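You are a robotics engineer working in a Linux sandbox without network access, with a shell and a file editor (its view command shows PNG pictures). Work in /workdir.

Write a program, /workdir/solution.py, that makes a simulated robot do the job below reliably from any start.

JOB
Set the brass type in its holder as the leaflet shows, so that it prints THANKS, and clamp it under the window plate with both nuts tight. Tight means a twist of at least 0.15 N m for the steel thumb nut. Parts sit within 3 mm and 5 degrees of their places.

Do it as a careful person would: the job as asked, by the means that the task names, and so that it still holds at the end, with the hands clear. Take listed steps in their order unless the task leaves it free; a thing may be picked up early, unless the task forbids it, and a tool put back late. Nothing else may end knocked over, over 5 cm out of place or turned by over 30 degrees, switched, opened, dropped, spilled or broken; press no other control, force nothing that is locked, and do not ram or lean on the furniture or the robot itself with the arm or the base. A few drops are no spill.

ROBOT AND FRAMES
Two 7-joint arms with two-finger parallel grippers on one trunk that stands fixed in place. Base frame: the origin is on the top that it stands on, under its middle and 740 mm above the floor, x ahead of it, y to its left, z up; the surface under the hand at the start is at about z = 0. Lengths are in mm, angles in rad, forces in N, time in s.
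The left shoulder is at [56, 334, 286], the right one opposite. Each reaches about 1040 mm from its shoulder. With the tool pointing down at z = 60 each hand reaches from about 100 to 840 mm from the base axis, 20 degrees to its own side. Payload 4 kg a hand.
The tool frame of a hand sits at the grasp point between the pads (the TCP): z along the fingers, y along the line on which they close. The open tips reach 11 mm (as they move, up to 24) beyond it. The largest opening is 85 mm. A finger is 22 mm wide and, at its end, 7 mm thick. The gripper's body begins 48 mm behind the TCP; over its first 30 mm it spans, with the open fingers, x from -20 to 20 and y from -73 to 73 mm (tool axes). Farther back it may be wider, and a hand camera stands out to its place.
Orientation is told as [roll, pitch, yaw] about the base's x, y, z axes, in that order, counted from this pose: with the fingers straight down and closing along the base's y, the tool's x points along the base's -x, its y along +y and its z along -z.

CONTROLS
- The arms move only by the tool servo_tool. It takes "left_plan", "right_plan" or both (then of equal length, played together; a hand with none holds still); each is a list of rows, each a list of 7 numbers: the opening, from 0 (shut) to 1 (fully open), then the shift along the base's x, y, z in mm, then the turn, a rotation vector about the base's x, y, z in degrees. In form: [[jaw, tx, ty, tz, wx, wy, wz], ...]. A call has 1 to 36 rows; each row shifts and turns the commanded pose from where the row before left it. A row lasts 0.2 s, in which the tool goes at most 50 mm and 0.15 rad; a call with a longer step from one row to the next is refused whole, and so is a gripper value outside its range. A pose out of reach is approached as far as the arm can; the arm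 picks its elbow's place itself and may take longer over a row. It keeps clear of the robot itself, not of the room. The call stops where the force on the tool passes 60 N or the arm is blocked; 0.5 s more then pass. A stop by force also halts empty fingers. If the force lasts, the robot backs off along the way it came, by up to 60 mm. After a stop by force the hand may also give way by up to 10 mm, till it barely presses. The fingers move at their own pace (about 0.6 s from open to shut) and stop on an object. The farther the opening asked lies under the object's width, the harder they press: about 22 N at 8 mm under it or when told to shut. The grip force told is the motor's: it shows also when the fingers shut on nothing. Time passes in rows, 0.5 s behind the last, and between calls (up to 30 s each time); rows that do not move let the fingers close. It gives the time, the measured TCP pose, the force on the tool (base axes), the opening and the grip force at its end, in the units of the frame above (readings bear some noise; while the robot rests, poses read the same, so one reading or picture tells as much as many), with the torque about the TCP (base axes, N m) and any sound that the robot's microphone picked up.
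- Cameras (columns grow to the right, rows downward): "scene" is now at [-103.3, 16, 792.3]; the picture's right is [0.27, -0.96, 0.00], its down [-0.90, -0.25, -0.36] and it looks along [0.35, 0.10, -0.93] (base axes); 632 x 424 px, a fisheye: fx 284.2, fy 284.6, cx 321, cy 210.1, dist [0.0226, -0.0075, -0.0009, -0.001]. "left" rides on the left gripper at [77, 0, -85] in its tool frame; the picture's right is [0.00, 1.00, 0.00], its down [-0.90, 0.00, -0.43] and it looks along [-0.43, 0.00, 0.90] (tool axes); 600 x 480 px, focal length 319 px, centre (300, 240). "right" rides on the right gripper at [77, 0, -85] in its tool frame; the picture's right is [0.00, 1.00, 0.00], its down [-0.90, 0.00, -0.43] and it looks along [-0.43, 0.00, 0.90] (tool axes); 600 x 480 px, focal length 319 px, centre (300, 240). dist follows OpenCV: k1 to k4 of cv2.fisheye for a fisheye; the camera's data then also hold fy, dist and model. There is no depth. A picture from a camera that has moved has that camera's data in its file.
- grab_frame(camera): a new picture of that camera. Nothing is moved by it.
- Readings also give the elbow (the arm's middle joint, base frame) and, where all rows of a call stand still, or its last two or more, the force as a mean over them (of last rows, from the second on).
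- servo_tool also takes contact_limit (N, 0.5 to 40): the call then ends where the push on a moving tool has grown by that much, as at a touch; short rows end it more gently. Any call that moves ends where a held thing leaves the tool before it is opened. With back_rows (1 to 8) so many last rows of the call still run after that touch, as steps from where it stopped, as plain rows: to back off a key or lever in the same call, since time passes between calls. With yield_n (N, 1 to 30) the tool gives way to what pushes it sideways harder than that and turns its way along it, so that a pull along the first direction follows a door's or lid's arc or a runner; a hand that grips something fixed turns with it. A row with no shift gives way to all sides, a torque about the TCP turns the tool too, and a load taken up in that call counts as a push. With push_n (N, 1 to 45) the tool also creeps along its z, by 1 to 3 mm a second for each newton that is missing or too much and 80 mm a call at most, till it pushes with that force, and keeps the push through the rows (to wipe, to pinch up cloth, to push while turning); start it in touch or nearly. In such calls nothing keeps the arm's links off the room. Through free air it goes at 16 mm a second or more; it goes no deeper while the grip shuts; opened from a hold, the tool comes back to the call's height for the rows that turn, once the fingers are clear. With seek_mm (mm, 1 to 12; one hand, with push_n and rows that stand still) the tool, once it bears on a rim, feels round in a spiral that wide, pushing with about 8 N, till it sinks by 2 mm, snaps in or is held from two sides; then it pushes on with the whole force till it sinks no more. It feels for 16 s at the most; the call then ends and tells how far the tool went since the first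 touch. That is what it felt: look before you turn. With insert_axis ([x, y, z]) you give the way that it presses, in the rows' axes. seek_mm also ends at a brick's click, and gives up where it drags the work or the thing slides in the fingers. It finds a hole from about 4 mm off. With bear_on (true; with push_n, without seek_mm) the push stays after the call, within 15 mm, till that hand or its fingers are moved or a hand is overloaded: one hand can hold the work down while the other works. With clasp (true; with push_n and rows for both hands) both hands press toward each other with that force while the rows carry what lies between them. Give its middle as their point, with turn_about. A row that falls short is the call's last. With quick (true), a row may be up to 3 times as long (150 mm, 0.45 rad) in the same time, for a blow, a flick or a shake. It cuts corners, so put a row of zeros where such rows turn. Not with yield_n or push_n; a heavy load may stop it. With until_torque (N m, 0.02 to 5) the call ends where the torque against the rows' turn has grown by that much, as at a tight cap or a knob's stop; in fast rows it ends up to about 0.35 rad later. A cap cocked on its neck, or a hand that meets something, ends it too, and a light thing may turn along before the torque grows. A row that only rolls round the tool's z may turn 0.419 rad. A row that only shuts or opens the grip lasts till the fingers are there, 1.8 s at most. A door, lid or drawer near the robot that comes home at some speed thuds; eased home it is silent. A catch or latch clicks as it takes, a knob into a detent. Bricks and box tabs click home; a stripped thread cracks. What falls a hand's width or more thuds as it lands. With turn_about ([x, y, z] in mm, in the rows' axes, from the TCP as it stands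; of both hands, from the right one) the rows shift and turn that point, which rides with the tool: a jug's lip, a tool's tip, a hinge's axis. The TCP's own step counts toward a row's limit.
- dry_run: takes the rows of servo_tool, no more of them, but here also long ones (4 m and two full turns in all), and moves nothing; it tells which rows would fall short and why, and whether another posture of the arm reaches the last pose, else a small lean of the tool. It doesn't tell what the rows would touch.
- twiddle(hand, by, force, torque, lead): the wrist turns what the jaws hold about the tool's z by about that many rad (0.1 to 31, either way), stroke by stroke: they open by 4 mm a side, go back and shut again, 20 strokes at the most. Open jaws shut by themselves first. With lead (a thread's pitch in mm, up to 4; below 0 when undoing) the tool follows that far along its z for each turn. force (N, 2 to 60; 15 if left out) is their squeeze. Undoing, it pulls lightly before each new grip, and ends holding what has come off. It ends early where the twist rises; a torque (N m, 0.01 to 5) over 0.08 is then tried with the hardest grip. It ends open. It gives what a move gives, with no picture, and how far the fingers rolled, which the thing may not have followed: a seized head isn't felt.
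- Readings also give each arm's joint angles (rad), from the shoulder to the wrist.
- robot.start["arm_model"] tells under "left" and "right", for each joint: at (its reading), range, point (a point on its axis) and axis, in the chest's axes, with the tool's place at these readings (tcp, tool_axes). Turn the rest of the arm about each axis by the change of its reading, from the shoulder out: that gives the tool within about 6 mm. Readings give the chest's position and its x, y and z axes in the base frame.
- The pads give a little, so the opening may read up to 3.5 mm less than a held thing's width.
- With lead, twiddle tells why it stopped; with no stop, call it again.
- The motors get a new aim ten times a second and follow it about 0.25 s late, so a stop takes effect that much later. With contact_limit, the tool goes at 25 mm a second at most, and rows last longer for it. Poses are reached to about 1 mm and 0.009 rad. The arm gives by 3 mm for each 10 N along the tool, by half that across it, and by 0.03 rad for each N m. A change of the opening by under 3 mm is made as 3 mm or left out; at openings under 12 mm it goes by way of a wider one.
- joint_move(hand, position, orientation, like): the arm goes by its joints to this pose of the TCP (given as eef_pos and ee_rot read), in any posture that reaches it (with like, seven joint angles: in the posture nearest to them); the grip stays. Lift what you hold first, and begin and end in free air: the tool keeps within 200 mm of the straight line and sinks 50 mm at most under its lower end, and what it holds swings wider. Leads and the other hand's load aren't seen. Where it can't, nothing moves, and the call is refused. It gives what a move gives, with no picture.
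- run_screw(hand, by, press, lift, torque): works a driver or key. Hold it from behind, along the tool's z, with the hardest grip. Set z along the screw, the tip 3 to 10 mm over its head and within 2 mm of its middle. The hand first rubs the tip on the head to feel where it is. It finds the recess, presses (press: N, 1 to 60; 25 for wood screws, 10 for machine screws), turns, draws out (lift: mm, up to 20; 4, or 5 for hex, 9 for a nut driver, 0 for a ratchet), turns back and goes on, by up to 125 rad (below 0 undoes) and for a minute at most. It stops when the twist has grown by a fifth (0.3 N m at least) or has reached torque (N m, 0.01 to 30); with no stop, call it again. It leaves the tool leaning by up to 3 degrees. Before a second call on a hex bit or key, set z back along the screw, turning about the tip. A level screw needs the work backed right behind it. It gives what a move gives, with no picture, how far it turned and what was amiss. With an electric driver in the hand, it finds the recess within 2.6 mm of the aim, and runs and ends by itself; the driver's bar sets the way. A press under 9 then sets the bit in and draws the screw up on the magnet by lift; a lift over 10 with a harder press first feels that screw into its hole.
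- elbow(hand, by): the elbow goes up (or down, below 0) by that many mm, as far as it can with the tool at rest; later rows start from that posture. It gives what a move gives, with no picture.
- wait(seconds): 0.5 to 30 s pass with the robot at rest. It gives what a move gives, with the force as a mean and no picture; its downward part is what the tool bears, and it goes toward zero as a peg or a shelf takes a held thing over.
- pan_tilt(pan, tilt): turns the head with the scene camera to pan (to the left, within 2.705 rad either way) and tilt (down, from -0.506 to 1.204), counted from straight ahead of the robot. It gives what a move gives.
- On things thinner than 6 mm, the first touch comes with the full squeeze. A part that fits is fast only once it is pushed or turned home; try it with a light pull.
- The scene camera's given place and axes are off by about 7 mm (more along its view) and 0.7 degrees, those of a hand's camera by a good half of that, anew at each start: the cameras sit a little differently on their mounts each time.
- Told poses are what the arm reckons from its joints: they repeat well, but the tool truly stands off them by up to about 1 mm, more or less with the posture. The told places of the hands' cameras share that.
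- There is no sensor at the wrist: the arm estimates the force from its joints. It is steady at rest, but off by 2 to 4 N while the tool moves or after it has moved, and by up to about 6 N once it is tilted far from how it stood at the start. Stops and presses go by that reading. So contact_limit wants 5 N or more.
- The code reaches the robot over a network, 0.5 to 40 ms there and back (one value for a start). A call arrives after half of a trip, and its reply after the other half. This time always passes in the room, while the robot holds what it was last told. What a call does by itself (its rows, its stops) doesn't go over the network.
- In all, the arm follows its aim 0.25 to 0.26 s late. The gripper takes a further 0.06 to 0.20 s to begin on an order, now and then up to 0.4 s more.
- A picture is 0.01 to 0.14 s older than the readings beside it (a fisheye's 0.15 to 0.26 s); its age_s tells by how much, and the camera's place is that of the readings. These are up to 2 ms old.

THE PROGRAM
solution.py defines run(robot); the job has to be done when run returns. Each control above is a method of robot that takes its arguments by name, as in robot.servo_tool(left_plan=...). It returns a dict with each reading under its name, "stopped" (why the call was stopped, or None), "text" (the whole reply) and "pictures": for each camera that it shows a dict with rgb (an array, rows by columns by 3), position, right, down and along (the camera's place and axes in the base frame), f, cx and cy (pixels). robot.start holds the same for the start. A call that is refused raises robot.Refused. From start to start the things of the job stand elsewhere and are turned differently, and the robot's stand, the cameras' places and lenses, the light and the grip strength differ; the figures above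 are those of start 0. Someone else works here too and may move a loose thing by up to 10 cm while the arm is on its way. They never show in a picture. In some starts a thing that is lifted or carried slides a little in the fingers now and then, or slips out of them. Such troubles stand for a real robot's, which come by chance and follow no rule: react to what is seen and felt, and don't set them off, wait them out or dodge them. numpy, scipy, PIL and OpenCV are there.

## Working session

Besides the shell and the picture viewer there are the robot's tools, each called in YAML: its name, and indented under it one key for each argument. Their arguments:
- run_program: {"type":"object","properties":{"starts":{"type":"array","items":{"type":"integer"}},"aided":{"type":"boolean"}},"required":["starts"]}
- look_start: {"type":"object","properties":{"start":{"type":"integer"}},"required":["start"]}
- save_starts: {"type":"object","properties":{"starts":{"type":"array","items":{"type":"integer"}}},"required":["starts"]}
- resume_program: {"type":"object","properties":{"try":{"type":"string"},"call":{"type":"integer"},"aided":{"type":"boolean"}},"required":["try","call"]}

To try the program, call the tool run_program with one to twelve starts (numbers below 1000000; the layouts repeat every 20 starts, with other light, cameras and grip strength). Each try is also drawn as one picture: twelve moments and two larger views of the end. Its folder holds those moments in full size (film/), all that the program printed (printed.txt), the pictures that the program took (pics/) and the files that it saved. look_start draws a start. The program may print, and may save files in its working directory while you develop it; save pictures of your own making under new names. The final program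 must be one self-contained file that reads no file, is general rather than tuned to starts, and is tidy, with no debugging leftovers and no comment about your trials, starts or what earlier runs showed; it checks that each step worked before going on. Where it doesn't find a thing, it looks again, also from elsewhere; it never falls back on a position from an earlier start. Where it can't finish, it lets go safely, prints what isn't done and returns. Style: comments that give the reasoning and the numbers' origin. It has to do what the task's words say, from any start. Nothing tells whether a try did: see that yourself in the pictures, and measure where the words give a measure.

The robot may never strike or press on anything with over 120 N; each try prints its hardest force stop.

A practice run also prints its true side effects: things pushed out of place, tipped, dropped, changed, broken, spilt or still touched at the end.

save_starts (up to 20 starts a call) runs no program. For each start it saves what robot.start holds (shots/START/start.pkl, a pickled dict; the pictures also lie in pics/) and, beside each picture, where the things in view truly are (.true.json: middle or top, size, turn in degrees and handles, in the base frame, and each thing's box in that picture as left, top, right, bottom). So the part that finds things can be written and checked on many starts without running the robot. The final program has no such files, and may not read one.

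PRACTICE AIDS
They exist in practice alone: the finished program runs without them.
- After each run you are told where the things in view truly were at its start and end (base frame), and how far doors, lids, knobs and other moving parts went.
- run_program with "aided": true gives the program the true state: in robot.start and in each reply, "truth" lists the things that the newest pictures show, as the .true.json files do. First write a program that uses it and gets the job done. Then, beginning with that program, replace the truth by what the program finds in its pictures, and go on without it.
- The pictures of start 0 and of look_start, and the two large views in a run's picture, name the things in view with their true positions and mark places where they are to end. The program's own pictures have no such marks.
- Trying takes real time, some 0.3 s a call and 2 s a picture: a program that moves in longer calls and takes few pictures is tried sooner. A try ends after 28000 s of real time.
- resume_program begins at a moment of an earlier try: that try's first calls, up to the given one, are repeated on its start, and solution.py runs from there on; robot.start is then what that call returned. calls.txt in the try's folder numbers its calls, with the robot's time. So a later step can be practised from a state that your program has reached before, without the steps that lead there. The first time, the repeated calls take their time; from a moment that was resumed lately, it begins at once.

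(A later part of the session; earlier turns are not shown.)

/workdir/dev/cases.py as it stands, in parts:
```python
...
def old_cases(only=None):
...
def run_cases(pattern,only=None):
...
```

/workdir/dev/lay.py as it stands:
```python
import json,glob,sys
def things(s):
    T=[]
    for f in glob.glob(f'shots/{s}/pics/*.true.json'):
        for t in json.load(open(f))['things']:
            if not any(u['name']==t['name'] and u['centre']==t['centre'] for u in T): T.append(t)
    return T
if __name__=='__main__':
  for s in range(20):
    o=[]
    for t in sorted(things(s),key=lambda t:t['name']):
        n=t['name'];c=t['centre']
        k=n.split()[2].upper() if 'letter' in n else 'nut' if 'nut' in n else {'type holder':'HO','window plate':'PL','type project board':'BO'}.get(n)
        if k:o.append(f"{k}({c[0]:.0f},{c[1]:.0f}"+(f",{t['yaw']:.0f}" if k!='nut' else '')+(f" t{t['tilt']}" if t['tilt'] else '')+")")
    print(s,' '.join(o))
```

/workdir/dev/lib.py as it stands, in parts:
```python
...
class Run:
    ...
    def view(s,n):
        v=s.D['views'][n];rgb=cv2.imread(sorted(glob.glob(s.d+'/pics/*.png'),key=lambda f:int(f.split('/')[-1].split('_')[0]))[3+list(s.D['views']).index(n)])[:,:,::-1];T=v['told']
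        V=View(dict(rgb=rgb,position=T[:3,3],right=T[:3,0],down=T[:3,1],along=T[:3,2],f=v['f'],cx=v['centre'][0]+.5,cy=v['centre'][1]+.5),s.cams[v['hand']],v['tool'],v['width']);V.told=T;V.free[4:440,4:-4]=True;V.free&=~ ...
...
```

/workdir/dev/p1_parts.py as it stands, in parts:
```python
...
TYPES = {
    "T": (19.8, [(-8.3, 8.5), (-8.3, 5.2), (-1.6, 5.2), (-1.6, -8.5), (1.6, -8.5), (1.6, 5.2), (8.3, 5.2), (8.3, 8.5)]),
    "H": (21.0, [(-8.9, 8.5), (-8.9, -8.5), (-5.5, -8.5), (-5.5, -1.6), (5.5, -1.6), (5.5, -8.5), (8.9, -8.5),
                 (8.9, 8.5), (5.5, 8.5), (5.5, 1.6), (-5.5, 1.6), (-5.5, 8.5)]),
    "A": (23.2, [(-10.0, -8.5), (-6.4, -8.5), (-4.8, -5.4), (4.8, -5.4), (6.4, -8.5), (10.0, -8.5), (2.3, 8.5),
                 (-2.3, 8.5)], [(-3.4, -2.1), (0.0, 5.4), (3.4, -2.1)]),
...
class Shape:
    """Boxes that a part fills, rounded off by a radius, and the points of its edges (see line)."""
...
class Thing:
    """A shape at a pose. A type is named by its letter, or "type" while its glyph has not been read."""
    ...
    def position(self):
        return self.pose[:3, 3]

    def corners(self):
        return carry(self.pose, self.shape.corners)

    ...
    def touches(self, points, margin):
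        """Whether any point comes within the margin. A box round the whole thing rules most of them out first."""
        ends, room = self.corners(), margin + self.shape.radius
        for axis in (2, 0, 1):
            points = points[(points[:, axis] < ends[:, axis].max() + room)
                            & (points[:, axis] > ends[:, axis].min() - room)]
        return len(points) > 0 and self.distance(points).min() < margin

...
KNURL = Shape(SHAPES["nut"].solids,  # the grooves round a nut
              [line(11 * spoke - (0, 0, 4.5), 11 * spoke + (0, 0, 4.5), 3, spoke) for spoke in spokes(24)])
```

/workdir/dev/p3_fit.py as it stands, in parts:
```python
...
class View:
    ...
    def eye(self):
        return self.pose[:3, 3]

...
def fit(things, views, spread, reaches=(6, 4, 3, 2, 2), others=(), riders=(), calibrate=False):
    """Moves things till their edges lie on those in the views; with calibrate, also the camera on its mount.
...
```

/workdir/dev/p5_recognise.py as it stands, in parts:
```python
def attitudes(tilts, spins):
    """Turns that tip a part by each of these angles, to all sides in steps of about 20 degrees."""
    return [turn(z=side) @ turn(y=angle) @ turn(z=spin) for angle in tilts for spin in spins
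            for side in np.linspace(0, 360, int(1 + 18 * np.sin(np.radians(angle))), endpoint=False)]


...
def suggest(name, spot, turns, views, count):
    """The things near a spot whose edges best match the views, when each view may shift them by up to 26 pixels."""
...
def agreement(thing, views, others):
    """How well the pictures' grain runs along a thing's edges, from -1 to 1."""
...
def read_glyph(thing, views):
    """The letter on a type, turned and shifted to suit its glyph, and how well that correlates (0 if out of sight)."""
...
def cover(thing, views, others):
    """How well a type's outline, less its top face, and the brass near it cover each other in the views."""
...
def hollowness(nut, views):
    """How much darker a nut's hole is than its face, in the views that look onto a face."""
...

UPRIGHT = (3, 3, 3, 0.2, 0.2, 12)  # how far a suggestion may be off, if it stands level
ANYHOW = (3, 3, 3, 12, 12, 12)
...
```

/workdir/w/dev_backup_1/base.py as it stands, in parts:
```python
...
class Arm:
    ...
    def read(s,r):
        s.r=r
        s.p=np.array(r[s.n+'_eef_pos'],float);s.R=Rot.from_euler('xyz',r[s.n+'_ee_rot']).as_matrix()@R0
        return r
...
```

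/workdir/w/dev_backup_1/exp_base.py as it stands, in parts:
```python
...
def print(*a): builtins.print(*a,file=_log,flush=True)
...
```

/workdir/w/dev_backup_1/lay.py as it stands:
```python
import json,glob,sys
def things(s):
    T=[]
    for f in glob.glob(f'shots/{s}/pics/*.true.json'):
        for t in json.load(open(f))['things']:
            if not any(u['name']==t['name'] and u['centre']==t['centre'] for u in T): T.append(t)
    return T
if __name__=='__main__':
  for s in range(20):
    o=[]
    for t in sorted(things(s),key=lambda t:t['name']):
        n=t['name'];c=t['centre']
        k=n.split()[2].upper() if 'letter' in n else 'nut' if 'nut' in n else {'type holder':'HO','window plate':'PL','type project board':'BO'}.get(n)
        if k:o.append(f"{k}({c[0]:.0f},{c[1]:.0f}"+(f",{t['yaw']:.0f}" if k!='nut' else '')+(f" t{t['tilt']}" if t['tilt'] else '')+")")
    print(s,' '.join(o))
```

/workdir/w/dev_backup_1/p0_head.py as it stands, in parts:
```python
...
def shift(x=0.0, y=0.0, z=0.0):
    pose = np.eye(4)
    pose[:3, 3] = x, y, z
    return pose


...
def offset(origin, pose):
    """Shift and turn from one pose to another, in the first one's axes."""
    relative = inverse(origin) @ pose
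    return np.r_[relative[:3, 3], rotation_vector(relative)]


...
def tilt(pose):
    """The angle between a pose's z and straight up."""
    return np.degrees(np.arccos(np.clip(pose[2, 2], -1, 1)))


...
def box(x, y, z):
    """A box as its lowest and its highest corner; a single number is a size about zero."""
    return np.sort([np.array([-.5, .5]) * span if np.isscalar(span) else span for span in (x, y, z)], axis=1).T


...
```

```bash
cd /workdir && cat dev/zlog.py dev/lib.py dev/cases.py dev/fake.py dev/ed.py dev/x_flip.py w/n7.py
```

```text
# ======== development only
import builtins, time as _time, traceback, pickle
np.set_printoptions(precision=2, suppress=True, linewidth=220)
_log = open("log.txt", "w"); _S = dict(n=0, pic=0, clock=0.0, depth=0, job=None, t0=_time.time(), dbg=0)
def L(*a): builtins.print(f"[{_S['n']:4d} {_S['clock']:6.0f} {_time.time()-_S['t0']:5.0f}]" + " " * _S['depth'], *a, file=_log, flush=True)
def print(*a): builtins.print(*a); L("PRINT", *a)
def six(P): return np.r_[P[:3, 3], rotation_vector(P @ turn(z=-heading(P)))[:2], heading(P)]
def _s(x):
    if isinstance(x, Thing): return f"{x.name}{six(x.pose)}"
    if isinstance(x, Hand): return x.name
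    if isinstance(x, Grip): return f"grip{six(x.tool@DOWN)}w{x.width}"
    if isinstance(x, np.ndarray): return str(six(x if x[2, 2] > 0 else x @ DOWN) if x.shape == (4, 4) else x)
    if isinstance(x, (list, tuple)): return f"<{len(x)}>" if len(x) > 8 or (x and isinstance(x[0], View)) else "(" + ",".join(map(_s, x)) + ")"
    if isinstance(x, float): return f"{x:.2f}"
    if isinstance(x, (View, Survey)) or callable(x): return "."
    return str(x)
def _wrap(cls, name):
    f = getattr(cls, name)
    def g(self, *a, **k):
        L(">", name, *map(_s, a)); _S['depth'] += 1
        try: r = f(self, *a, **k)
        finally: _S['depth'] -= 1
        if r is not None and not isinstance(r, (View, Survey)): L("<", name, _s(r))
        return r
    setattr(cls, name, g)
for _n in "survey set_up calibrate turn_holder_by_mark find_again examine find_parts take_stock confirm choose_grip pick_up lay_out sight_load lower_into set_type inspect_row lay_plate start_nut slack tighten get_clear".split():
    if hasattr(Job, _n): _wrap(Job, _n)
for _n in "take release put_down screw wrench".split(): _wrap(Hand, _n)
_glide = Hand.glide
def glide(self, target, pace=20.0, feel=False):
    r = _glide(self, target, pace, feel); L("glide", _s(target), "miss", offset(target, self.pose), "TOUCH" if r else "", f"w{self.width}"); return r
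Hand.glide = glide
_view = View.__init__
def view_init(self, *a):
    _view(self, *a); self.n = _S['n']; self.args = a
View.__init__ = view_init
def _draw(view, things, others):
    im = cv2.resize((255 * (view.image[:, :, ::-1] / 255.) ** .7).astype('u1'), None, fx=2, fy=2, interpolation=cv2.INTER_CUBIC)
    for t in things:
        p, u, n = sight(t, view, [o for o in others if o is not t])
        for q, ok in zip(u, distinct(u, n)): cv2.circle(im, tuple(np.round(((q + .5) * 2 - .5) * 16).astype(int)), 16, (0, 0, 255) if ok else (255, 128, 0), -1, cv2.LINE_AA, 4)
    return im
_fit = fit; _rec = recognise; _S['quiet'] = False; _FITS = []
def fit(things, views, spread, reaches=(6, 4, 3, 2, 2), others=(), riders=(), calibrate=False):
    before = [t.pose for t in things]; r = _fit(things, views, spread, reaches, others, riders, calibrate)
    if not _S['quiet']:
        for t, b, m in zip(things, before, r): L("fit", _s(t), "by", offset(b, t.pose), f"met {m:.2f}", "views", [v.n for v in views] if len(views) < 4 else len(views))
        if calibrate: L("mount", offset(np.eye(4), views[0].camera.mount))
        _FITS.append(dict(views=[v.n for v in views], things=[(t.name, b, t.pose) for t, b in zip(things, before)], others=[(t.name, t.pose) for t in others if t not in things], spread=spread, reaches=reaches, met=r, riders=[(t.name, t.pose) for t in riders]))
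    return r
def recognise(name, spot, views, others):
    _S['quiet'] = True
    try: r = _rec(name, spot, views, others)
    finally: _S['quiet'] = False
    L("recognise", [v.n for v in views], _s(r)); return r
_VIEWS = {}
_look = Hand.look
def look(self):
    v = _look(self); _VIEWS[v.n] = dict(hand=self.name, told=v.told, f=v.focal, centre=v.centre, tool=self.pose, width=self.width, truth=_S.get('truth'), load=self.load and (self.load.name, self.load.pose), bias=self.camera.bias)
    if self.load and _S.get('truth'):
        t = min(_S['truth'], key=lambda t: np.linalg.norm(t['centre'] - self.load.position)); L('TRUTH', t['name'], t['centre'], t['yaw'], t['tilt'], 'vs', _s(self.load))
    return v
Hand.look = look
_move = Job.move_holder
class _R:
    def __init__(s, r): s.r = r; s.start = r.start; s.Refused = r.Refused
    def __getattr__(s, name):
        def f(**k):
            _S['n'] += 1
            try: r = getattr(s.r, name)(**k)
            except s.r.Refused as e: L("REFUSED", name, str(e)[:200]); raise
            _S['clock'] = r.get('clock', _S['clock'])
            if name == 'grab_frame' and 'truth' in r: _S['truth'] = r['truth'] if isinstance(r['truth'], list) else r['truth']['things']
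            if name == 'twiddle': L('twiddle', {x: r[x] for x in r if x in ('stopped', 'fingers rolled', 'strokes')}, r['text'].split('clock')[0], r[k['hand'] + '_eef_pos'], r[k['hand'] + '_width'])
            elif name == 'dry_run':
                if 'no clear' in r['text']: L('dry', r['text'][-90:].replace('\n', ' '))
            elif r.get('stopped') and 'as much as was asked' not in r['stopped']: L("STOPPED", name, r['stopped'])
            for line in r.get('text', '').split('\n'):
                if 'sound' in line or 'heard' in line or 'thud' in line: L("SOUND", line)
            return r
        return f
_init = Job.__init__
def job_init(self, robot): _init(self, robot); _S['job'] = self
Job.__init__ = job_init
_run = run
def run(robot):
    try: _run(_R(robot))
    except Exception: L(traceback.format_exc()); builtins.print(traceback.format_exc()[-600:])
    j = _S['job']
    for t in j.obstacles()[5:]: L("END", _s(t), offset(j.holder.pose, t.pose) if j.holder and j.is_over_holder(t) else "")
    pickle.dump(dict(fits=_FITS, views=_VIEWS, cams={h.name: (h.camera.mount, h.camera.felt, h.camera.bias, h.camera.place) for h in j.hands}), open("dbg.pkl", "wb"))
import sys,pickle,glob,time,json,os
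sys.path.insert(0,'/workdir/dev')
for _f in sorted(glob.glob('/workdir/dev/p[0-9]_*.py')): exec(compile(open(_f).read(),_f,'exec'))
np.set_printoptions(precision=2,suppress=True,linewidth=220)
from lay import things as true_things
RUNS=sorted(glob.glob('/workdir/runs/00[78]_*/data.pkl'))
def blank_camera():
    c=Camera.__new__(Camera);c.mount=np.eye(4);c.bias=np.eye(4);c.place=np.eye(4);c.felt=np.zeros(2,np.float32);return c
def old_view(v,cam):
    V=View(v,cam,v['pose'],v['width']);V.told=pose_of(v['position'],[v[k] for k in('right','down','along')]);V.free[4:440,4:-4]=True;V.free&=~V.silhouette(v['pose'],finger_boxes(v['width']),.5);return V
def loadrun(f):
    D=pickle.load(open(f,'rb'));cams={h:blank_camera() for h in('left','right')};V={}
    for k,v in D.items():
        V[k]=old_view(v,cams[v['hand']]);V[k].truth=v['truth'] if isinstance(v['truth'],list) else v['truth']['things'];V[k].target=v.get('target');V[k].tool=v['pose'];V[k].opening=v['width']
    return int(f.split('start')[1].split('/')[0]),V,cams
def draw(view,things,s=2,roi=None,others=(),gam=.7,label=''):
    im=cv2.resize((255*(view.image[:,:,::-1]/255.)**gam).astype('u1'),None,fx=s,fy=s,interpolation=cv2.INTER_CUBIC)
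    for t in things:
        p,u,n=sight(t,view,[o for o in others if o is not t]);d=distinct(u,n)
        for q,ok in zip(u,d): cv2.circle(im,tuple(np.round(((q+.5)*s-.5)*16).astype(int)),14,(0,0,255) if ok else (255,128,0),-1,cv2.LINE_AA,4)
    if roi is not None:
        c=(view.project(np.array(roi[0],float))+.5)*s;im=cv2.getRectSubPix(im,(int(roi[1]*s),int(roi[-1]*s)),tuple(map(float,c.round()+.5)))
    cv2.putText(im,label,(3,14),0,.45,(0,255,255),1);return im
def sheet(ims,cols,f='/workdir/w/a.png'):
    H=max(i.shape[0] for i in ims);W=max(i.shape[1] for i in ims);ims=[cv2.copyMakeBorder(i,0,H-i.shape[0],0,W-i.shape[1],0) for i in ims]
    while len(ims)%cols: ims.append(ims[0]*0)
    cv2.imwrite(f,np.vstack([np.hstack(ims[i:i+cols]) for i in range(0,len(ims),cols)]))
def six(P): return np.r_[P[:3,3],rotation_vector(P@turn(z=-heading(P)))[:2],heading(P)]
class Run:
    def __init__(s,d):
        s.d=d if '/' in d else glob.glob(f'/workdir/runs/*{d}')[0];s.D=pickle.load(open(s.d+'/dbg.pkl','rb'));s.cams={}
        for h,c in s.D['cams'].items(): s.cams[h]=Camera.__new__(Camera);s.cams[h].mount,s.cams[h].felt,s.cams[h].bias=c[:3];s.cams[h].place=c[3] if len(c)>3 else np.eye(4)
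        s.fits=s.D['fits']
    def view(s,n):
        v=s.D['views'][n];rgb=cv2.imread(sorted(glob.glob(s.d+'/pics/*.png'),key=lambda f:int(f.split('/')[-1].split('_')[0]))[3+list(s.D['views']).index(n)])[:,:,::-1];T=v['told']
        V=View(dict(rgb=rgb,position=T[:3,3],right=T[:3,0],down=T[:3,1],along=T[:3,2],f=v['f'],cx=v['centre'][0]+.5,cy=v['centre'][1]+.5),s.cams[v['hand']],v['tool'],v['width']);V.told=T;V.free[4:440,4:-4]=True;V.free&=~V.silhouette(v['tool'],finger_boxes(v['width']),.5);V.tool=v['tool'];V.n=n;V.opening=v['width'];V.truth=v.get('truth');V.load=v.get('load');return V
    def at(s,n): return [f for f in s.fits if n in f['views']]
    def show(s,n,scale=1,roi=None,which=None):
        ts=[Thing(a,c) for f in s.at(n) for a,c in [(x[0],x[2]) for x in f['things']]+f['riders'] if which in(None,a)];o=[Thing(*x) for f in s.at(n)[-1:] for x in f['others']]
        return draw(s.view(n),ts,scale,(ts[0].position,*roi) if roi else None,[x for x in o if x.name not in [t.name for t in ts]],label=str(n))
# recognition cases: (label, name, spot, views, truth or None)
import re
def old_cases(only=None):
    M=pickle.load(open('/workdir/w/mounts.pkl','rb'));rng=np.random.default_rng(0)
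    for f in RUNS:
        s,V,cams=loadrun(f);S=Survey([v for k,v in V.items() if '_S' in k],[]);S.balance()
        for h in cams: cams[h].mount=M[s,h]
        for k in [k for k in V if '_O' in k and k.endswith('_0')]:
            vs=[V[k],V[k[:-1]+'1']];ts=[t for t in vs[1].truth if t['name']==vs[1].target]
            if not ts: continue
            t=min(ts,key=lambda t:np.linalg.norm(np.array(t['centre'])-vs[1].tool[:3,3]));nut='nut' in t['name'];e=rng.normal(0,4,2)
            if only in(None,'nut' if nut else 'type'): yield f'{s}{k}','nut' if nut else 'type',np.r_[np.array(t['centre'][:2])+e,13 if nut else 18],vs,t
def run_cases(pattern,only=None):
    for d in sorted(glob.glob(f'/workdir/runs/{pattern}')):
        R=Run(d)
        for line in open(d+'/log.txt'):
            m=re.search(r'> examine (\w+) [\[(]([^\])]*)',line)
            if m: name,spot=m[1],np.array(m[2].replace(',',' ').split(),float)
            m=re.search(r'recognise (\[[^\]]*\])',line)
            if m and only in(None,name):
                vs=[R.view(n) for n in eval(m[1])];ts=[t for v in vs for t in v.truth if ('nut' if name=='nut' else 'letter') in t['name'] and np.linalg.norm(np.array(t['centre'][:2])-spot[:2])<45]
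                yield f"{d.split('/')[-1].replace('_start','.')}:{vs[0].n}",name,spot,vs,min(ts,key=lambda t:np.linalg.norm(np.array(t['centre'][:2])-spot[:2]),default=None)
exec(open('/workdir/dev/lib.py').read())
class Fake:
    class Refused(Exception): pass
    def __init__(s,n): s.start=pickle.load(open(f'/workdir/shots/{n}/start.pkl','rb'))
    def dry_run(s,**k): return dict(text='')
def fake_job(n=9):
    j=Job(Fake(n));j.board=Thing('board',shift(337,7,8)@turn(z=-89));j.holder=Thing('holder',shift(282,6,25)@turn(z=-89));j.plate=Thing('plate',shift(394,-81,23)@turn(z=-89));return j
def sub(f,a,b):
    f=[x for x in __import__('glob').glob('/workdir/dev/*.py') if x.split('/')[-1].startswith(f)][0]
    s=open(f).read();assert s.count(a)==1,(f,a,s.count(a));open(f,'w').write(s.replace(a,b))

def _truth(hand):
    hand.look(); return min([(x['centre'], x['yaw'], x['tilt']) for x in _S['truth'] if 'nut' in x['name']], key=lambda e: np.linalg.norm(e[0]-hand.pose[:3,3]))
def probe(job, nut, side, trials):
    top = shift(z=STUD_HEIGHT - PLATE_THICKNESS - 3.5) @ seat("nut", side)
    hand = job.fetch(nut, top, -side)
    if not hand: nut = job.parts[-1]; hand = job.fetch(nut, top, -side)
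    hand.travel(job.holder.pose @ shift(z=22) @ top @ inverse(hand.hold))
    job.refit_load(hand, hand.look())
    for x, y, lean, yaw, pace in trials:
        tool = lambda z: job.holder.pose @ shift(x, y, z) @ top @ turn(z=yaw) @ turn(y=lean) @ inverse(hand.hold)
        hand.glide(tool(7), pace=4, feel=True); v = hand.look(); job.refit_load(hand, v); job.track_holder([v])
        hand.glide(tool(5.5), pace=2, feel=True)
        t = hand.glide(tool(-7), pace=pace, feel=True); z = nut.position[2]; tr = _truth(hand)
        up = hand.glide(tool(7), pace=2, feel=True)
        print((x, y, lean, yaw, pace), 'touch' if t else '-', f'{z:.1f}', tr, 'STUCK' if up else '')
        if up: hand.glide(tool(7), pace=2, feel=True)
    place = next(job.resting_places(nut, RESTS[:1], hand, inverse(hand.hold)))
    hand.put_down(place); return hand
def flip(job, hand, nut):
    for att in (turn(y=90), turn(y=180)):
        ok = False
        for spin in (range(0, 360, 30) if tilt(nut.pose) < 3 else [0]):
            nut.pose = nut.pose @ turn(z=30 if tilt(nut.pose) < 3 else 0)
            grips = [grip_at(turn(z=z), 22, d, pitch, a) for d, pitch, a, z in itertools.product((1.2, .5), range(-180, 180, 15), (7, -7), (0, 180))]
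            grips = [g for g in grips if all(tilt(X @ g.tool @ DOWN) < 62 for X in (nut.pose, att))]
            def places(hand, tool):
                height = 13 if att[2, 2] < -.5 else 19
                for spot, yaw in itertools.product(job.free_spots(nut), (180, 90, -90, 0)):
                    place = shift(*spot[:2], height) @ turn(z=yaw) @ att
                    if hand.has_room(shift(z=.5) @ place @ tool, 34, 0.3, but=nut) and hand.reaches(place @ tool): yield place
            choice = job.choose_grip(nut, grips, places)
            if choice: break
        else: print('no flip'); return
        hand, grip, opening, place = choice
        hand.set_jaws(opening); hand.travel(nut.pose @ grip.tool @ shift(z=-45)); hand.take(nut, nut.pose @ grip.tool, 22); hand.lift()
        hand.put_down(place); nut.pose = place; print('put', six(place), _truth(hand))
def _run(robot):
    job = Job(robot); job.take_stock()
    nut = min(job.named('nut'), key=lambda n: tilt(n.pose) - n.position[2])
    pass
    flip(job, job.hands[0], nut)
    nut = job.examine('nut', nut.position)
    probe(job, nut, 1, [(0,0,0,0,1.2),(.4,0,0,0,1.2),(0,0,0,15,1.2),(0,0,0,0,4)])
exec(open('/workdir/dev/lib.py').read());exec(open('/workdir/dev/cases.py').read())
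out=[]
for lab,name,spot,vs,t in itertools.chain(old_cases('nut'),run_cases('017*','nut')):
    C=[]
    for tilts,spread,count in(((0,),UPRIGHT,1),(range(15,91,15),ANYHOW,16)):
        for th in suggest('nut',spot,attitudes(tilts,(0,)),vs,count):
            fit([th],vs,spread,(8,6,4,3));m=fit([th],vs,spread,(4,3,2,2))[0];tl=min(tilt(th.pose),180-tilt(th.pose))
            err=np.linalg.norm(th.position-t['centre']) if t else 99;dt=abs(tl-min(t['tilt'],180-t['tilt'])) if t else 99
            C.append((err,dt,tl,th.corners()[:,2].min(),m,hollowness(th,vs),agreement(th,vs,()),agreement(Thing('nut',th.pose,KNURL),vs,())))
    C=np.array(C);out.append((lab,t,C));ok=(C[:,0]<2.5)&(C[:,1]<6);sc=C[:,4]+C[:,6]+C[:,7]*.5+np.minimum(1.5*C[:,5],.85)*.5
    f=lambda m:str(C[m][sc[m].argmax()]) if m.any() else '-'
    print(lab,t and t['tilt'],f(ok),'| bad',f(~ok&((C[:,0]>4)|(C[:,1]>15))))
pickle.dump(out,open('w/nutc.pkl','wb'))
```

```bash
cd /workdir && ls runs | tr '\n' ' ' && cat dev/p4_find.py | tail -3 && head -3 dev/p5_recognise.py && python3 - <<'EOF'
exec(open('dev/ed.py').read())
s=open('dev/p5_recognise.py').read()
i=s.index('UPRIGHT = (3, 3, 3')
s=s[:i]+'''def signs(thing, views, others):
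    """What speaks for a thing besides the edges that it meets: the brass that it covers, or a nut's knurl and hole."""
    if thing.name != "nut":
        return cover(thing, views, others)
    knurl = agreement(Thing("nut", thing.pose, KNURL), views, others)
    return agreement(thing, views, others) + (knurl + min(1.5 * hollowness(thing, views), 0.85)) / 2


UPRIGHT = (3, 3, 3, 0.2, 0.2, 12)  # how far a suggestion may be off, if it stands level
ANYHOW = (3, 3, 3, 12, 12, 12)


def recognise(name, spot, views, others, ground):
    """The type or nut at a spot, or None. Most stand upright, so that is tried first and wins a close call.

    The share of its edges that are met and the other signs count about 1 each. A true pose makes 1.7 or more.
    """
    spins, steepest, best_score = ((0,), 90, 1.4) if name == "nut" else (range(0, 180, 15), 180, 1.25)
    best = None
    for tilts, spread, count, bonus in (((0,), UPRIGHT, 3, 0.1), (range(15, steepest + 1, 15), ANYHOW, 24, 0)):
        for thing in suggest(name, spot, attitudes(tilts, spins), views, count):
            fit([thing], views, spread, (8, 6, 4, 3), others)
            if name == "type":
                letter, match = read_glyph(thing, views)
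                thing = letter if match > 0.75 else thing
            score = bonus + fit([thing], views, spread, (4, 3, 2, 2), others)[0] + signs(thing, views, others)
            sunk = any(body.touches(thing.corners(), -2.5) for body in ground)
            if score > best_score and not sunk and (spread is UPRIGHT or tilt(thing.pose) > 10):  # a lean is 15 or more
                best, best_score = thing, score
        if best and best.name in TYPES and best_score > 1.6:
            break
    return best
'''
open('dev/p5_recognise.py','w').write(s)
EOF
grep -n "PRINT" runs/017_*/log.txt | cut -c1-170
```

```text
002_start0 003_start0 004_start0 005_start15 006_start18 006_start8 007_start18 007_start8 008_start0 008_start11 008_start13 008_start14 008_start16 008_start19 008_start3 008_start6 009_start0 010_start1 011_start1 011_start2 012_start2 013_start2 014_start2 015_start2 016_start2 017_start0 017_start3 017_start4 017_start5 017_start6 017_start7 017_start8 017_start9 018_start8 019_start5 019_start9 020_start5 020_start9 021_start5 021_start9 022_start4 022_start9 023_start5 024_start5 024_start9         ring = [np.roll(contrast, (22 / CELL * spoke[:2]).round().astype(int), (0, 1)) for spoke in spokes(12)]
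        trust = np.minimum(np.sum(self.seen, axis=0) / 2, 1)
        return self.peaks((contrast - np.percentile(ring, 85, axis=0)) * trust, 0.25, 13, known)


def attitudes(tilts, spins):
runs/017_start0/log.txt:83:[ 170    297   332] PRINT While trying to set the H: the H is not where it was.
runs/017_start0/log.txt:119:[ 247    438   481] PRINT While trying to set the H: the H has slipped out of the fingers.
runs/017_start0/log.txt:260:[ 349    571   629] PRINT While trying to set the S: the S has slipped out of the fingers.
runs/017_start0/log.txt:352:[ 417    656   721] PRINT While trying to put the first nut on: the nut has slipped out of the fingers.
runs/017_start0/log.txt:403:[ 460    794   902] PRINT While trying to put the second nut on: the nut has slid in the fingers.
runs/017_start0/log.txt:430:[ 487    839   954] PRINT While trying to put the second nut on: the nut has slid in the fingers.
runs/017_start0/log.txt:540:[ 635   1360  1669] PRINT Done: THANKS is set and clamped.
runs/017_start3/log.txt:61:[ 159    274   294] PRINT While trying to set the T: the T has slid in the fingers.
runs/017_start3/log.txt:88:[ 186    330   365] PRINT While trying to set the T: the T has slid in the fingers.
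runs/017_start3/log.txt:232:[ 291    486   548] PRINT While trying to set the K: the K has slipped out of the fingers.
runs/017_start3/log.txt:495:[ 574   1294  1554] PRINT Done: THANKS is set and clamped.
runs/017_start4/log.txt:61:[ 161    277   291] PRINT While trying to set the T: the T has slid in the fingers.
runs/017_start4/log.txt:66:[ 163    282   297] PRINT While trying to look round: the T has slipped out of the fingers.
runs/017_start4/log.txt:204:[ 262    392   434] PRINT While trying to set the K: the K has slipped out of the fingers.
runs/017_start4/log.txt:227:[ 285    420   464] PRINT While trying to set the K: the K has slid in the fingers.
runs/017_start4/log.txt:384:[ 398    636   725] PRINT While trying to put the second nut on: the nut has slid in the fingers.
runs/017_start4/log.txt:494:[ 553   1191  1455] PRINT Done: THANKS is set and clamped.
runs/017_start5/log.txt:93:[ 208    325   360] PRINT While trying to set the T: the T has slid in the fingers.
runs/017_start5/log.txt:120:[ 235    363   405] PRINT While trying to set the T: the T has slid in the fingers.
runs/017_start5/log.txt:147:[ 262    402   450] PRINT While trying to set the T: the T has slid in the fingers.
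runs/017_start5/log.txt:226:[ 335    523   587] PRINT While trying to set the H: the H has slid in the fingers.
runs/017_start5/log.txt:253:[ 362    564   630] PRINT While trying to set the H: the H has slid in the fingers.
runs/017_start5/log.txt:280:[ 389    603   672] PRINT While trying to set the H: the H has slid in the fingers.
runs/017_start5/log.txt:307:[ 416    646   720] PRINT While trying to set the H: the H has slid in the fingers.
runs/017_start5/log.txt:364:[ 463    714   806] PRINT While trying to set the A: the A has slid in the fingers.
runs/017_start5/log.txt:391:[ 490    764   857] PRINT While trying to set the A: the A has slid in the fingers.
runs/017_start5/log.txt:418:[ 517    814   911] PRINT While trying to set the A: the A has slid in the fingers.
runs/017_start5/log.txt:445:[ 544    865   963] PRINT While trying to set the A: the A has slid in the fingers.
runs/017_start5/log.txt:472:[ 571    914  1014] PRINT While trying to set the A: the A has slid in the fingers.
runs/017_start5/log.txt:499:[ 598    965  1068] PRINT While trying to set the A: the A has slid in the fingers.
runs/017_start5/log.txt:526:[ 625   1014  1121] PRINT While trying to set the A: the A has slid in the fingers.
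runs/017_start5/log.txt:553:[ 652   1064  1170] PRINT While trying to set the A: the A has slid in the fingers.
runs/017_start5/log.txt:580:[ 679   1115  1215] PRINT While trying to set the A: the A has slid in the fingers.
runs/017_start5/log.txt:607:[ 706   1164  1262] PRINT While trying to set the A: the A has slid in the fingers.
runs/017_start5/log.txt:615:[ 713   1189  1284] PRINT Not done: set the A, set the N, set the K, set the S, lay the plate on, put the first nut on, put the second nut on,
runs/017_start6/log.txt:61:[ 159    255   300] PRINT While trying to set the T: the T has slid in the fingers.
runs/017_start6/log.txt:88:[ 186    294   349] PRINT While trying to set the T: the T has slid in the fingers.
runs/017_start6/log.txt:115:[ 213    333   396] PRINT While trying to set the T: the T has slid in the fingers.
runs/017_start6/log.txt:142:[ 240    372   442] PRINT While trying to set the T: the T has slid in the fingers.
runs/017_start6/log.txt:249:[ 330    517   604] PRINT While trying to set the A: the A has slid in the fingers.
runs/017_start6/log.txt:276:[ 357    570   656] PRINT While trying to set the A: the A has slid in the fingers.
runs/017_start6/log.txt:303:[ 384    623   710] PRINT While trying to set the A: the A has slid in the fingers.
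runs/017_start6/log.txt:390:[ 451    738   841] PRINT While trying to set the K: the K has slid in the fingers.
runs/017_start6/log.txt:487:[ 524    843   959] PRINT While trying to lay the plate on: the left hand was stopped: stopped in row 3 (left hand): the held thing left the t
runs/017_start6/log.txt:489:[ 525    844   960] PRINT While trying to look round: the plate has slipped out of the fingers.
runs/017_start6/log.txt:558:[ 600    996  1100] PRINT While trying to put the first nut on: the nut has slipped out of the fingers.
runs/017_start6/log.txt:581:[ 623   1038  1149] PRINT While trying to put the first nut on: the nut has slid in the fingers.
runs/017_start6/log.txt:608:[ 650   1095  1211] PRINT While trying to put the first nut on: the nut has slid in the fingers.
runs/017_start6/log.txt:635:[ 677   1152  1272] PRINT While trying to put the first nut on: the nut has slid in the fingers.
runs/017_start6/log.txt:660:[ 703   1200  1321] PRINT While trying to put the first nut on: the nut has slipped out of the fingers.
runs/017_start6/log.txt:683:[ 726   1240  1361] PRINT While trying to put the first nut on: the nut has slid in the fingers.
runs/017_start6/log.txt:707:[ 751   1282  1401] PRINT While trying to put the first nut on: the nut has slipped out of the fingers.
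runs/017_start6/log.txt:730:[ 774   1319  1445] PRINT While trying to put the first nut on: the nut has slid in the fingers.
runs/017_start6/log.txt:887:[ 967   1965  2253] PRINT Done: THANKS is set and clamped.
runs/017_start7/log.txt:61:[ 164    322   331] PRINT While trying to set the T: the T has slid in the fingers.
runs/017_start7/log.txt:85:[ 189    352   367] PRINT While trying to set the T: the T has slipped out of the fingers.
runs/017_start7/log.txt:108:[ 212    378   394] PRINT While trying to set the T: the T has slid in the fingers.
runs/017_start7/log.txt:249:[ 316    525   568] PRINT While trying to set the K: the fingers have not got the K.
runs/017_start7/log.txt:283:[ 394    680   713] PRINT While trying to set the K: the K has slipped out of the fingers.
runs/017_start7/log.txt:306:[ 417    721   759] PRINT While trying to set the K: the K has slid in the fingers.
runs/017_start7/log.txt:404:[ 491    833   889] PRINT While trying to lay the plate on: the plate has slipped out of the fingers.
runs/017_start7/log.txt:423:[ 525    901   946] PRINT While trying to lay the plate on: the plate is not where it was.
runs/017_start7/log.txt:437:[ 552    969  1003] PRINT While trying to lay the plate on: there is no way to grip the plate.
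runs/017_start7/log.txt:451:[ 578   1034  1059] PRINT While trying to lay the plate on: there is no way to grip the plate.
runs/017_start7/log.txt:465:[ 604   1106  1122] PRINT While trying to lay the plate on: there is no way to grip the plate.
runs/017_start7/log.txt:479:[ 630   1162  1168] PRINT While trying to lay the plate on: there is no way to grip the plate.
runs/017_start7/log.txt:493:[ 656   1234  1220] PRINT While trying to lay the plate on: there is no way to grip the plate.
runs/017_start7/log.txt:507:[ 682   1291  1264] PRINT While trying to lay the plate on: there is no way to grip the plate.
runs/017_start7/log.txt:521:[ 708   1362  1317] PRINT While trying to lay the plate on: there is no way to grip the plate.
runs/017_start7/log.txt:541:[ 742   1430  1371] PRINT While trying to lay the plate on: the fingers have not got the plate.
runs/017_start7/log.txt:544:[ 744   1433  1374] PRINT While withdrawing: the right hand has fallen short.
runs/017_start7/log.txt:545:[ 745   1447  1382] PRINT Not done: lay the plate on, put the first nut on, put the second nut on, tighten the first nut, tighten the second n
runs/017_start8/log.txt:57:[ 159    290   319] PRINT While trying to set the T: the fingers have not got the type.
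runs/017_start8/log.txt:76:[ 178    327   361] PRINT While trying to set the T: the fingers have not got the type.
runs/017_start8/log.txt:96:[ 198    367   406] PRINT While trying to set the T: the type has slipped out of the fingers.
runs/017_start8/log.txt:115:[ 217    406   446] PRINT While trying to set the T: the fingers have not got the type.
runs/017_start8/log.txt:137:[ 238    450   494] PRINT While trying to set the T: the type has slipped out of the fingers.
runs/017_start8/log.txt:160:[ 264    493   537] PRINT While trying to set the T: the type has slipped out of the fingers.
runs/017_start8/log.txt:302:[ 426    784   853] PRINT While trying to set the N: the N has slipped out of the fingers.
runs/017_start8/log.txt:352:[ 467    833   907] PRINT While trying to set the K: the K has slipped out of the fingers.
runs/017_start8/log.txt:375:[ 490    874   947] PRINT While trying to set the K: the K has slid in the fingers.
runs/017_start8/log.txt:528:[ 600   1091  1214] PRINT While trying to put the second nut on: the nut has slipped out of the fingers.
runs/017_start8/log.txt:540:[ 611   1111  1236] PRINT While trying to put the second nut on: there is no way to grip the nut.
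runs/017_start8/log.txt:550:[ 620   1144  1262] PRINT While trying to put the second nut on: there is no way to grip the nut.
runs/017_start8/log.txt:564:[ 635   1206  1306] PRINT While trying to put the second nut on: the nut is not where it was.
runs/017_start8/log.txt:582:[ 655   1236  1331] PRINT While trying to put the second nut on: the fingers have not got the nut.
runs/017_start8/log.txt:623:[ 702   1318  1413] PRINT While trying to put the second nut on: the fingers have not got the nut.
runs/017_start8/log.txt:1019:[1610   2995  3604] PRINT Done: THANKS is set and clamped.
runs/017_start9/log.txt:61:[ 165    293   324] PRINT While trying to set the T: the T has slid in the fingers.
runs/017_start9/log.txt:88:[ 192    338   375] PRINT While trying to set the T: the T has slid in the fingers.
runs/017_start9/log.txt:115:[ 219    374   415] PRINT While trying to set the T: the T has slid in the fingers.
runs/017_start9/log.txt:142:[ 246    409   455] PRINT While trying to set the T: the T has slid in the fingers.
runs/017_start9/log.txt:169:[ 273    444   495] PRINT While trying to set the T: the T has slid in the fingers.
runs/017_start9/log.txt:196:[ 300    480   535] PRINT While trying to set the T: the T has slid in the fingers.
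runs/017_start9/log.txt:223:[ 327    516   576] PRINT While trying to set the T: the T has slid in the fingers.
runs/017_start9/log.txt:250:[ 354    552   614] PRINT While trying to set the T: the T has slid in the fingers.
runs/017_start9/log.txt:277:[ 381    588   654] PRINT While trying to set the T: the T has slid in the fingers.
runs/017_start9/log.txt:304:[ 408    624   696] PRINT While trying to set the T: the T has slid in the fingers.
runs/017_start9/log.txt:312:[ 415    642   713] PRINT Not done: set the T, set the H, set the A, set the N, set the K, set the S, lay the plate on, put the first nut on, 
```

```bash
cd /workdir && cat > w/r1.py <<'EOF'
exec(open('/workdir/dev/lib.py').read());exec(open('/workdir/dev/cases.py').read())
table=Thing('table',np.eye(4),Shape([box(4000,4000,(-100,0))]))
def board_of(lab):
    return None
_signs=signs;LAST={}
def stud_cases():
    for d in sorted(glob.glob('/workdir/runs/017*')):
        R=Run(d);k=0
        for f in R.fits:
            if [t[0] for t in f['things']]==['nut','plate']:
                vs=[R.view(n) for n in f['views']];P=f['things'][0][2];ts=[t for v in vs for t in v.truth if 'nut' in t['name']]
                k+=1
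                if k>6: break
                yield f"{d[-1]}:{vs[0].n}",'nut',P[:3,3]+(3,-2,0),vs,min(ts,key=lambda t:np.linalg.norm(np.array(t['centre'])-P[:3,3])),[Thing(*x) for x in f['others'] if x[0]!='nut']
def score(th,vs,others):
    return fit([Thing(th.name,th.pose)],vs,(1e-3,)*6,(2,),others)[0]+signs(th,vs,others)
mode=sys.argv[1]
if mode=='stud': cases=stud_cases()
elif mode=='neg': cases=((l,'nut',s+(o if n=='nut' else 0),v,None,[]) for l,n,s,v,t in list(run_cases('017_start[0345]'))[::2] for o in [np.array([30,25,0])])
else: cases=(c+([],) for c in itertools.chain(old_cases(mode),run_cases('017*',mode)))
for lab,name,spot,vs,t,others in cases:
    t0=time.time();th=recognise(name,np.array(spot,float),vs,others,[table])
    if th is None: print(lab,'NONE',t and (t['name'],t['centre'],t['tilt']),flush=True);continue
    err=np.linalg.norm(th.position-t['centre']) if t else 99;tl=tilt(th.pose);dt=abs(min(tl,180-tl)-min(t['tilt'],180-t['tilt'])) if t else 99
    print(lab,th.name,f'score {score(th,vs,others):.2f} err {err:.1f} dt {dt:.1f} tilt {tl:.0f} z {th.position[2]:.1f} {time.time()-t0:.0f}s','BAD' if err>2.5 or dt>6 else '',flush=True)
EOF
(OMP_NUM_THREADS=1 python3 w/r1.py nut > w/r_nut.txt 2>&1; OMP_NUM_THREADS=1 python3 w/r1.py neg > w/r_neg.txt 2>&1) &
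OMP_NUM_THREADS=1 python3 w/r1.py stud; wait; cat w/r_nut.txt w/r_neg.txt
```

```text
0:524 nut score 1.63 err 1.2 dt 0.0 tilt 0 z 39.1 2s 
0:547 NONE ('steel thumb nut', [242.0, -87.0, 35.0], 0)
0:582 nut score 1.97 err 1.3 dt 0.0 tilt 0 z 39.4 2s 
0:604 nut score 1.49 err 0.7 dt 0.0 tilt 0 z 35.3 2s 
3:412 nut score 1.78 err 0.9 dt 0.0 tilt 0 z 38.8 2s 
3:435 NONE ('steel thumb nut', [281.0, 108.0, 35.0], 0)
3:468 nut score 1.54 err 1.1 dt 0.0 tilt 0 z 38.8 2s 
3:493 NONE ('steel thumb nut', [283.0, -94.0, 35.0], 0)
3:517 NONE ('steel thumb nut', [283.0, -94.0, 35.0], 0)
3:541 NONE ('steel thumb nut', [283.0, -94.0, 35.0], 0)
4:437 nut score 1.87 err 0.3 dt 0.0 tilt 0 z 39.2 2s 
4:462 nut score 1.40 err 0.3 dt 0.0 tilt 0 z 35.3 2s 
4:501 nut score 1.98 err 0.3 dt 0.0 tilt 0 z 38.8 2s 
4:522 nut score 1.51 err 0.7 dt 0.0 tilt 0 z 35.1 2s 
6:857 nut score 1.73 err 0.7 dt 0.0 tilt 0 z 38.6 2s 
6:880 NONE ('steel thumb nut', [234.0, -216.0, 35.0], 0)
6:915 nut score 1.73 err 0.7 dt 0.0 tilt 0 z 38.9 2s 
6:936 nut score 1.33 err 0.7 dt 0.0 tilt 0 z 35.2 2s 
8:760 nut score 1.97 err 0.5 dt 0.0 tilt 0 z 38.8 2s 
8:785 nut score 1.60 err 0.4 dt 0.0 tilt 0 z 35.2 2s 
8:822 nut score 1.55 err 0.6 dt 0.1 tilt 0 z 35.1 2s 
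8:906 nut score 1.52 err 0.2 dt 0.0 tilt 0 z 35.1 2s 
8:990 nut score 1.47 err 0.2 dt 0.1 tilt 0 z 35.0 2s 
8:1072 nut score 1.47 err 0.5 dt 0.0 tilt 0 z 35.1 2s 
18left_O4_0 nut score 1.74 err 1.6 dt 0.0 tilt 0 z 5.5 1s 
8left_O3_0 nut score 2.02 err 1.3 dt 0.1 tilt 47 z 10.0 1s 
8left_O4_0 nut score 2.00 err 0.9 dt 0.0 tilt 0 z 13.1 1s 
0left_O5_0 nut score 1.73 err 1.7 dt 0.0 tilt 0 z 13.5 1s 
0right_O1_0 nut score 1.79 err 1.4 dt 0.0 tilt 0 z 12.5 1s 
11left_O3_0 nut score 1.82 err 2.2 dt 0.0 tilt 0 z 6.3 1s 
11left_O4_0 nut score 1.95 err 1.6 dt 0.0 tilt 0 z 13.8 1s 
13left_O4_0 nut score 1.81 err 0.4 dt 3.3 tilt 28 z 10.1 1s 
13right_O2_0 nut score 1.88 err 1.6 dt 0.0 tilt 0 z 13.9 1s 
14left_O4_0 nut score 1.82 err 0.7 dt 0.0 tilt 0 z 12.5 1s 
14right_O2_0 nut score 1.73 err 1.5 dt 0.0 tilt 0 z 13.9 1s 
16left_O4_0 nut score 1.88 err 0.8 dt 0.2 tilt 40 z 11.1 1s 
16left_O5_0 nut score 1.91 err 2.1 dt 0.0 tilt 0 z 14.5 1s 
19left_O3_0 nut score 1.80 err 1.8 dt 0.0 tilt 0 z 5.4 1s 
19right_O3_0 nut score 1.90 err 1.6 dt 0.0 tilt 0 z 14.4 1s 
3right_O1_0 nut score 1.84 err 0.6 dt 0.0 tilt 0 z 4.7 1s 
3right_O2_0 nut score 1.77 err 0.4 dt 0.0 tilt 0 z 12.7 1s 
6left_O6_0 nut score 1.84 err 1.0 dt 0.0 tilt 0 z 12.8 1s 
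017.0:130 nut score 1.95 err 0.9 dt 0.0 tilt 0 z 13.3 1s 
017.0:139 nut score 1.92 err 1.5 dt 0.0 tilt 0 z 12.7 1s 
017.0:422 nut score 1.99 err 1.6 dt 0.0 tilt 0 z 13.3 1s 
017.0:469 nut score 2.03 err 1.4 dt 0.0 tilt 0 z 12.7 1s 
017.0:496 nut score 1.99 err 1.1 dt 0.0 tilt 0 z 12.6 1s 
017.3:132 nut score 1.83 err 1.1 dt 0.0 tilt 0 z 13.7 1s 
017.3:141 nut score 1.85 err 1.2 dt 0.0 tilt 0 z 3.9 1s 
017.4:134 nut score 1.97 err 0.3 dt 0.0 tilt 0 z 12.8 1s 
017.4:143 nut score 1.97 err 1.5 dt 0.0 tilt 0 z 3.7 1s 
017.4:407 nut score 2.06 err 0.5 dt 0.0 tilt 0 z 12.8 1s 
017.5:136 nut score 1.88 err 0.5 dt 0.0 tilt 0 z 13.1 1s 
017.5:145 nut score 1.99 err 1.2 dt 0.0 tilt 0 z 4.6 1s 
017.6:132 nut score 1.91 err 0.8 dt 0.0 tilt 0 z 12.6 1s 
017.6:141 nut score 1.91 err 1.3 dt 4.6 tilt 20 z 8.5 1s 
017.6:605 nut score 1.88 err 0.5 dt 0.0 tilt 0 z 12.8 1s 
017.6:632 nut score 1.86 err 0.7 dt 0.0 tilt 0 z 12.9 1s 
017.6:659 nut score 1.90 err 0.5 dt 0.0 tilt 0 z 12.6 1s 
017.6:686 nut score 1.92 err 0.6 dt 0.0 tilt 0 z 13.0 1s 
017.6:708 nut score 1.96 err 1.1 dt 0.0 tilt 0 z 12.5 1s 
017.6:735 nut score 1.91 err 0.2 dt 0.0 tilt 0 z 13.0 1s 
017.6:756 nut score 1.99 err 0.8 dt 0.0 tilt 0 z 12.4 1s 
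017.6:783 nut score 1.92 err 0.8 dt 0.0 tilt 0 z 12.9 1s 
017.6:827 nut score 1.95 err 0.2 dt 0.0 tilt 0 z 12.8 1s 
017.7:135 nut score 2.05 err 0.5 dt 0.0 tilt 0 z 13.0 1s 
017.7:146 nut score 1.87 err 0.9 dt 1.6 tilt 22 z 9.5 1s 
017.8:136 nut score 2.06 err 0.3 dt 0.0 tilt 0 z 13.1 1s 
017.8:145 nut score 1.97 err 1.1 dt 0.6 tilt 48 z 11.5 1s 
017.8:605 nut score 1.85 err 0.5 dt 0.4 tilt 90 z 11.5 1s 
017.8:614 nut score 1.85 err 0.5 dt 0.6 tilt 91 z 11.3 1s 
017.8:623 nut score 1.83 err 0.6 dt 0.2 tilt 90 z 11.5 1s 
017.8:640 nut score 1.84 err 0.4 dt 0.4 tilt 90 z 11.0 1s 
017.8:660 nut score 1.79 err 0.7 dt 0.0 tilt 90 z 10.9 1s 
017.8:688 nut score 1.82 err 0.2 dt 0.1 tilt 90 z 19.2 1s 
017.8:707 nut score 1.76 err 0.5 dt 0.3 tilt 90 z 18.8 1s 
017.8:732 nut score 2.03 err 0.7 dt 0.0 tilt 0 z 12.9 1s 
017.9:134 nut score 1.86 err 0.8 dt 0.0 tilt 0 z 12.2 1s 
017.9:145 nut score 1.96 err 1.7 dt 0.0 tilt 0 z 11.4 1s 
017.0:58 NONE None
017.0:76 NONE None
017.0:94 NONE None
017.0:112 NONE None
017.0:130 NONE None
017.0:175 NONE None
017.0:229 NONE None
017.0:354 NONE None
017.0:469 NONE None
017.3:60 NONE None
017.3:78 NONE None
017.3:96 NONE None
017.3:114 NONE None
017.3:132 NONE None
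017.3:168 NONE None
017.3:296 NONE None
017.4:71 NONE None
017.4:89 NONE None
017.4:107 NONE None
017.4:125 NONE None
017.4:143 NONE None
017.4:267 NONE None
017.4:407 NONE None
017.5:71 NONE None
017.5:91 NONE None
017.5:109 NONE None
017.5:127 NONE None
017.5:145 NONE None
017.5:217 NONE None
017.5:271 NONE None
017.5:344 NONE None
017.5:398 NONE None
017.5:472 NONE None
017.5:526 NONE None
017.5:580 NONE None
017.5:634 NONE None
017.5:688 NONE None
```

```bash
cd /workdir && sed -i 's/((0,), 90, 1.4)/((0,), 90, 0.0)/' dev/p5_recognise.py && cat >> w/r1.py <<'EOF'
EOF
python3 - <<'EOF'
s=open('/workdir/w/r1.py').read()
s=s.replace("elif mode=='neg'","""elif mode=='neg2': cases=((l,n,s+o,v,None,ot) for l,n,s,v,t,ot in list(stud_cases())[::2] for H in [[x for x in ot if x.name=='holder'][0].pose] for sg in [np.sign(offset(H,shift(*s))[0])] for o in [H[:3,:3]@(-sg*x,y,0) for x,y in((35,10),(60,0))])
elif mode=='neg'""")
open('/workdir/w/r1.py','w').write(s)
EOF
(OMP_NUM_THREADS=1 python3 w/r1.py neg > w/r_neg.txt 2>&1; OMP_NUM_THREADS=1 python3 w/r1.py neg2 > w/r_neg2.txt 2>&1) &
OMP_NUM_THREADS=1 python3 w/r1.py stud | sort -k4 | head -10; wait; sort -k4 -r w/r_neg.txt | head -6;  sort -k4 -r w/r_neg2.txt | head -6
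```

```text
3:517 nut score 1.13 err 0.8 dt 0.0 tilt 0 z 35.1 2s 
3:541 nut score 1.14 err 0.8 dt 0.0 tilt 0 z 35.3 2s 
3:493 nut score 1.21 err 0.9 dt 0.0 tilt 0 z 35.2 2s 
0:547 nut score 1.21 err 1.2 dt 0.0 tilt 0 z 35.3 2s 
6:880 nut score 1.23 err 0.6 dt 0.0 tilt 0 z 34.8 2s 
3:435 nut score 1.30 err 1.2 dt 0.0 tilt 0 z 34.5 2s 
6:936 nut score 1.33 err 0.7 dt 0.0 tilt 0 z 35.2 2s 
4:462 nut score 1.40 err 0.3 dt 0.0 tilt 0 z 35.3 2s 
8:990 nut score 1.47 err 0.2 dt 0.1 tilt 0 z 35.0 2s 
8:1072 nut score 1.47 err 0.5 dt 0.0 tilt 0 z 35.1 2s 
017.5:71 nut score 1.36 err 99.0 dt 99.0 tilt 96 z 21.2 1s BAD
017.4:71 nut score 1.36 err 99.0 dt 99.0 tilt 78 z 21.6 1s BAD
017.4:125 nut score 1.34 err 99.0 dt 99.0 tilt 54 z 29.5 1s BAD
017.5:688 nut score 1.34 err 99.0 dt 99.0 tilt 48 z 30.6 1s BAD
017.3:114 nut score 1.33 err 99.0 dt 99.0 tilt 79 z 27.5 1s BAD
017.4:267 nut score 1.32 err 99.0 dt 99.0 tilt 62 z 28.2 1s BAD
4:501 nut score 1.38 err 99.0 dt 99.0 tilt 61 z 33.7 1s BAD
4:437 nut score 1.36 err 99.0 dt 99.0 tilt 75 z 40.2 2s BAD
8:760 nut score 1.36 err 99.0 dt 99.0 tilt 70 z 33.6 2s BAD
8:822 nut score 1.36 err 99.0 dt 99.0 tilt 69 z 33.6 1s BAD
4:437 nut score 1.35 err 99.0 dt 99.0 tilt 20 z 34.7 2s BAD
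0:582 nut score 1.34 err 99.0 dt 99.0 tilt 13 z 32.5 2s BAD
```

```bash
cd /workdir && cp dev/p5_recognise.py w/p5.bak && sed -i 's/((0,), 90, 0.0)/((0,), 0, 0.0)/' dev/p5_recognise.py && (OMP_NUM_THREADS=1 python3 w/r1.py neg > w/r_neg.txt 2>&1) & cd /workdir; sleep 1; OMP_NUM_THREADS=1 python3 w/r1.py neg2 > w/r_neg2.txt 2>&1; wait; sort -k4 -r w/r_neg.txt | head -6;  sort -k4 -r w/r_neg2.txt | head -6; cp w/p5.bak dev/p5_recognise.py
```

```text
017.4:107 nut score 1.26 err 99.0 dt 99.0 tilt 0 z 25.6 0s BAD
017.4:267 nut score 1.19 err 99.0 dt 99.0 tilt 0 z 34.3 0s BAD
017.0:94 nut score 1.17 err 99.0 dt 99.0 tilt 0 z 24.4 0s BAD
017.5:71 nut score 1.15 err 99.0 dt 99.0 tilt 0 z 30.8 0s BAD
017.0:112 nut score 1.13 err 99.0 dt 99.0 tilt 0 z 31.4 0s BAD
017.5:217 nut score 1.13 err 99.0 dt 99.0 tilt 0 z 23.0 0s BAD
4:501 nut score 1.03 err 99.0 dt 99.0 tilt 0 z 37.3 0s BAD
3:517 nut score 1.01 err 99.0 dt 99.0 tilt 0 z 38.1 0s BAD
3:412 nut score 1.01 err 99.0 dt 99.0 tilt 0 z 36.0 0s BAD
8:760 nut score 0.97 err 99.0 dt 99.0 tilt 0 z 34.4 0s BAD
4:437 nut score 0.95 err 99.0 dt 99.0 tilt 0 z 49.3 0s BAD
8:822 nut score 0.95 err 99.0 dt 99.0 tilt 0 z 35.3 0s BAD
```

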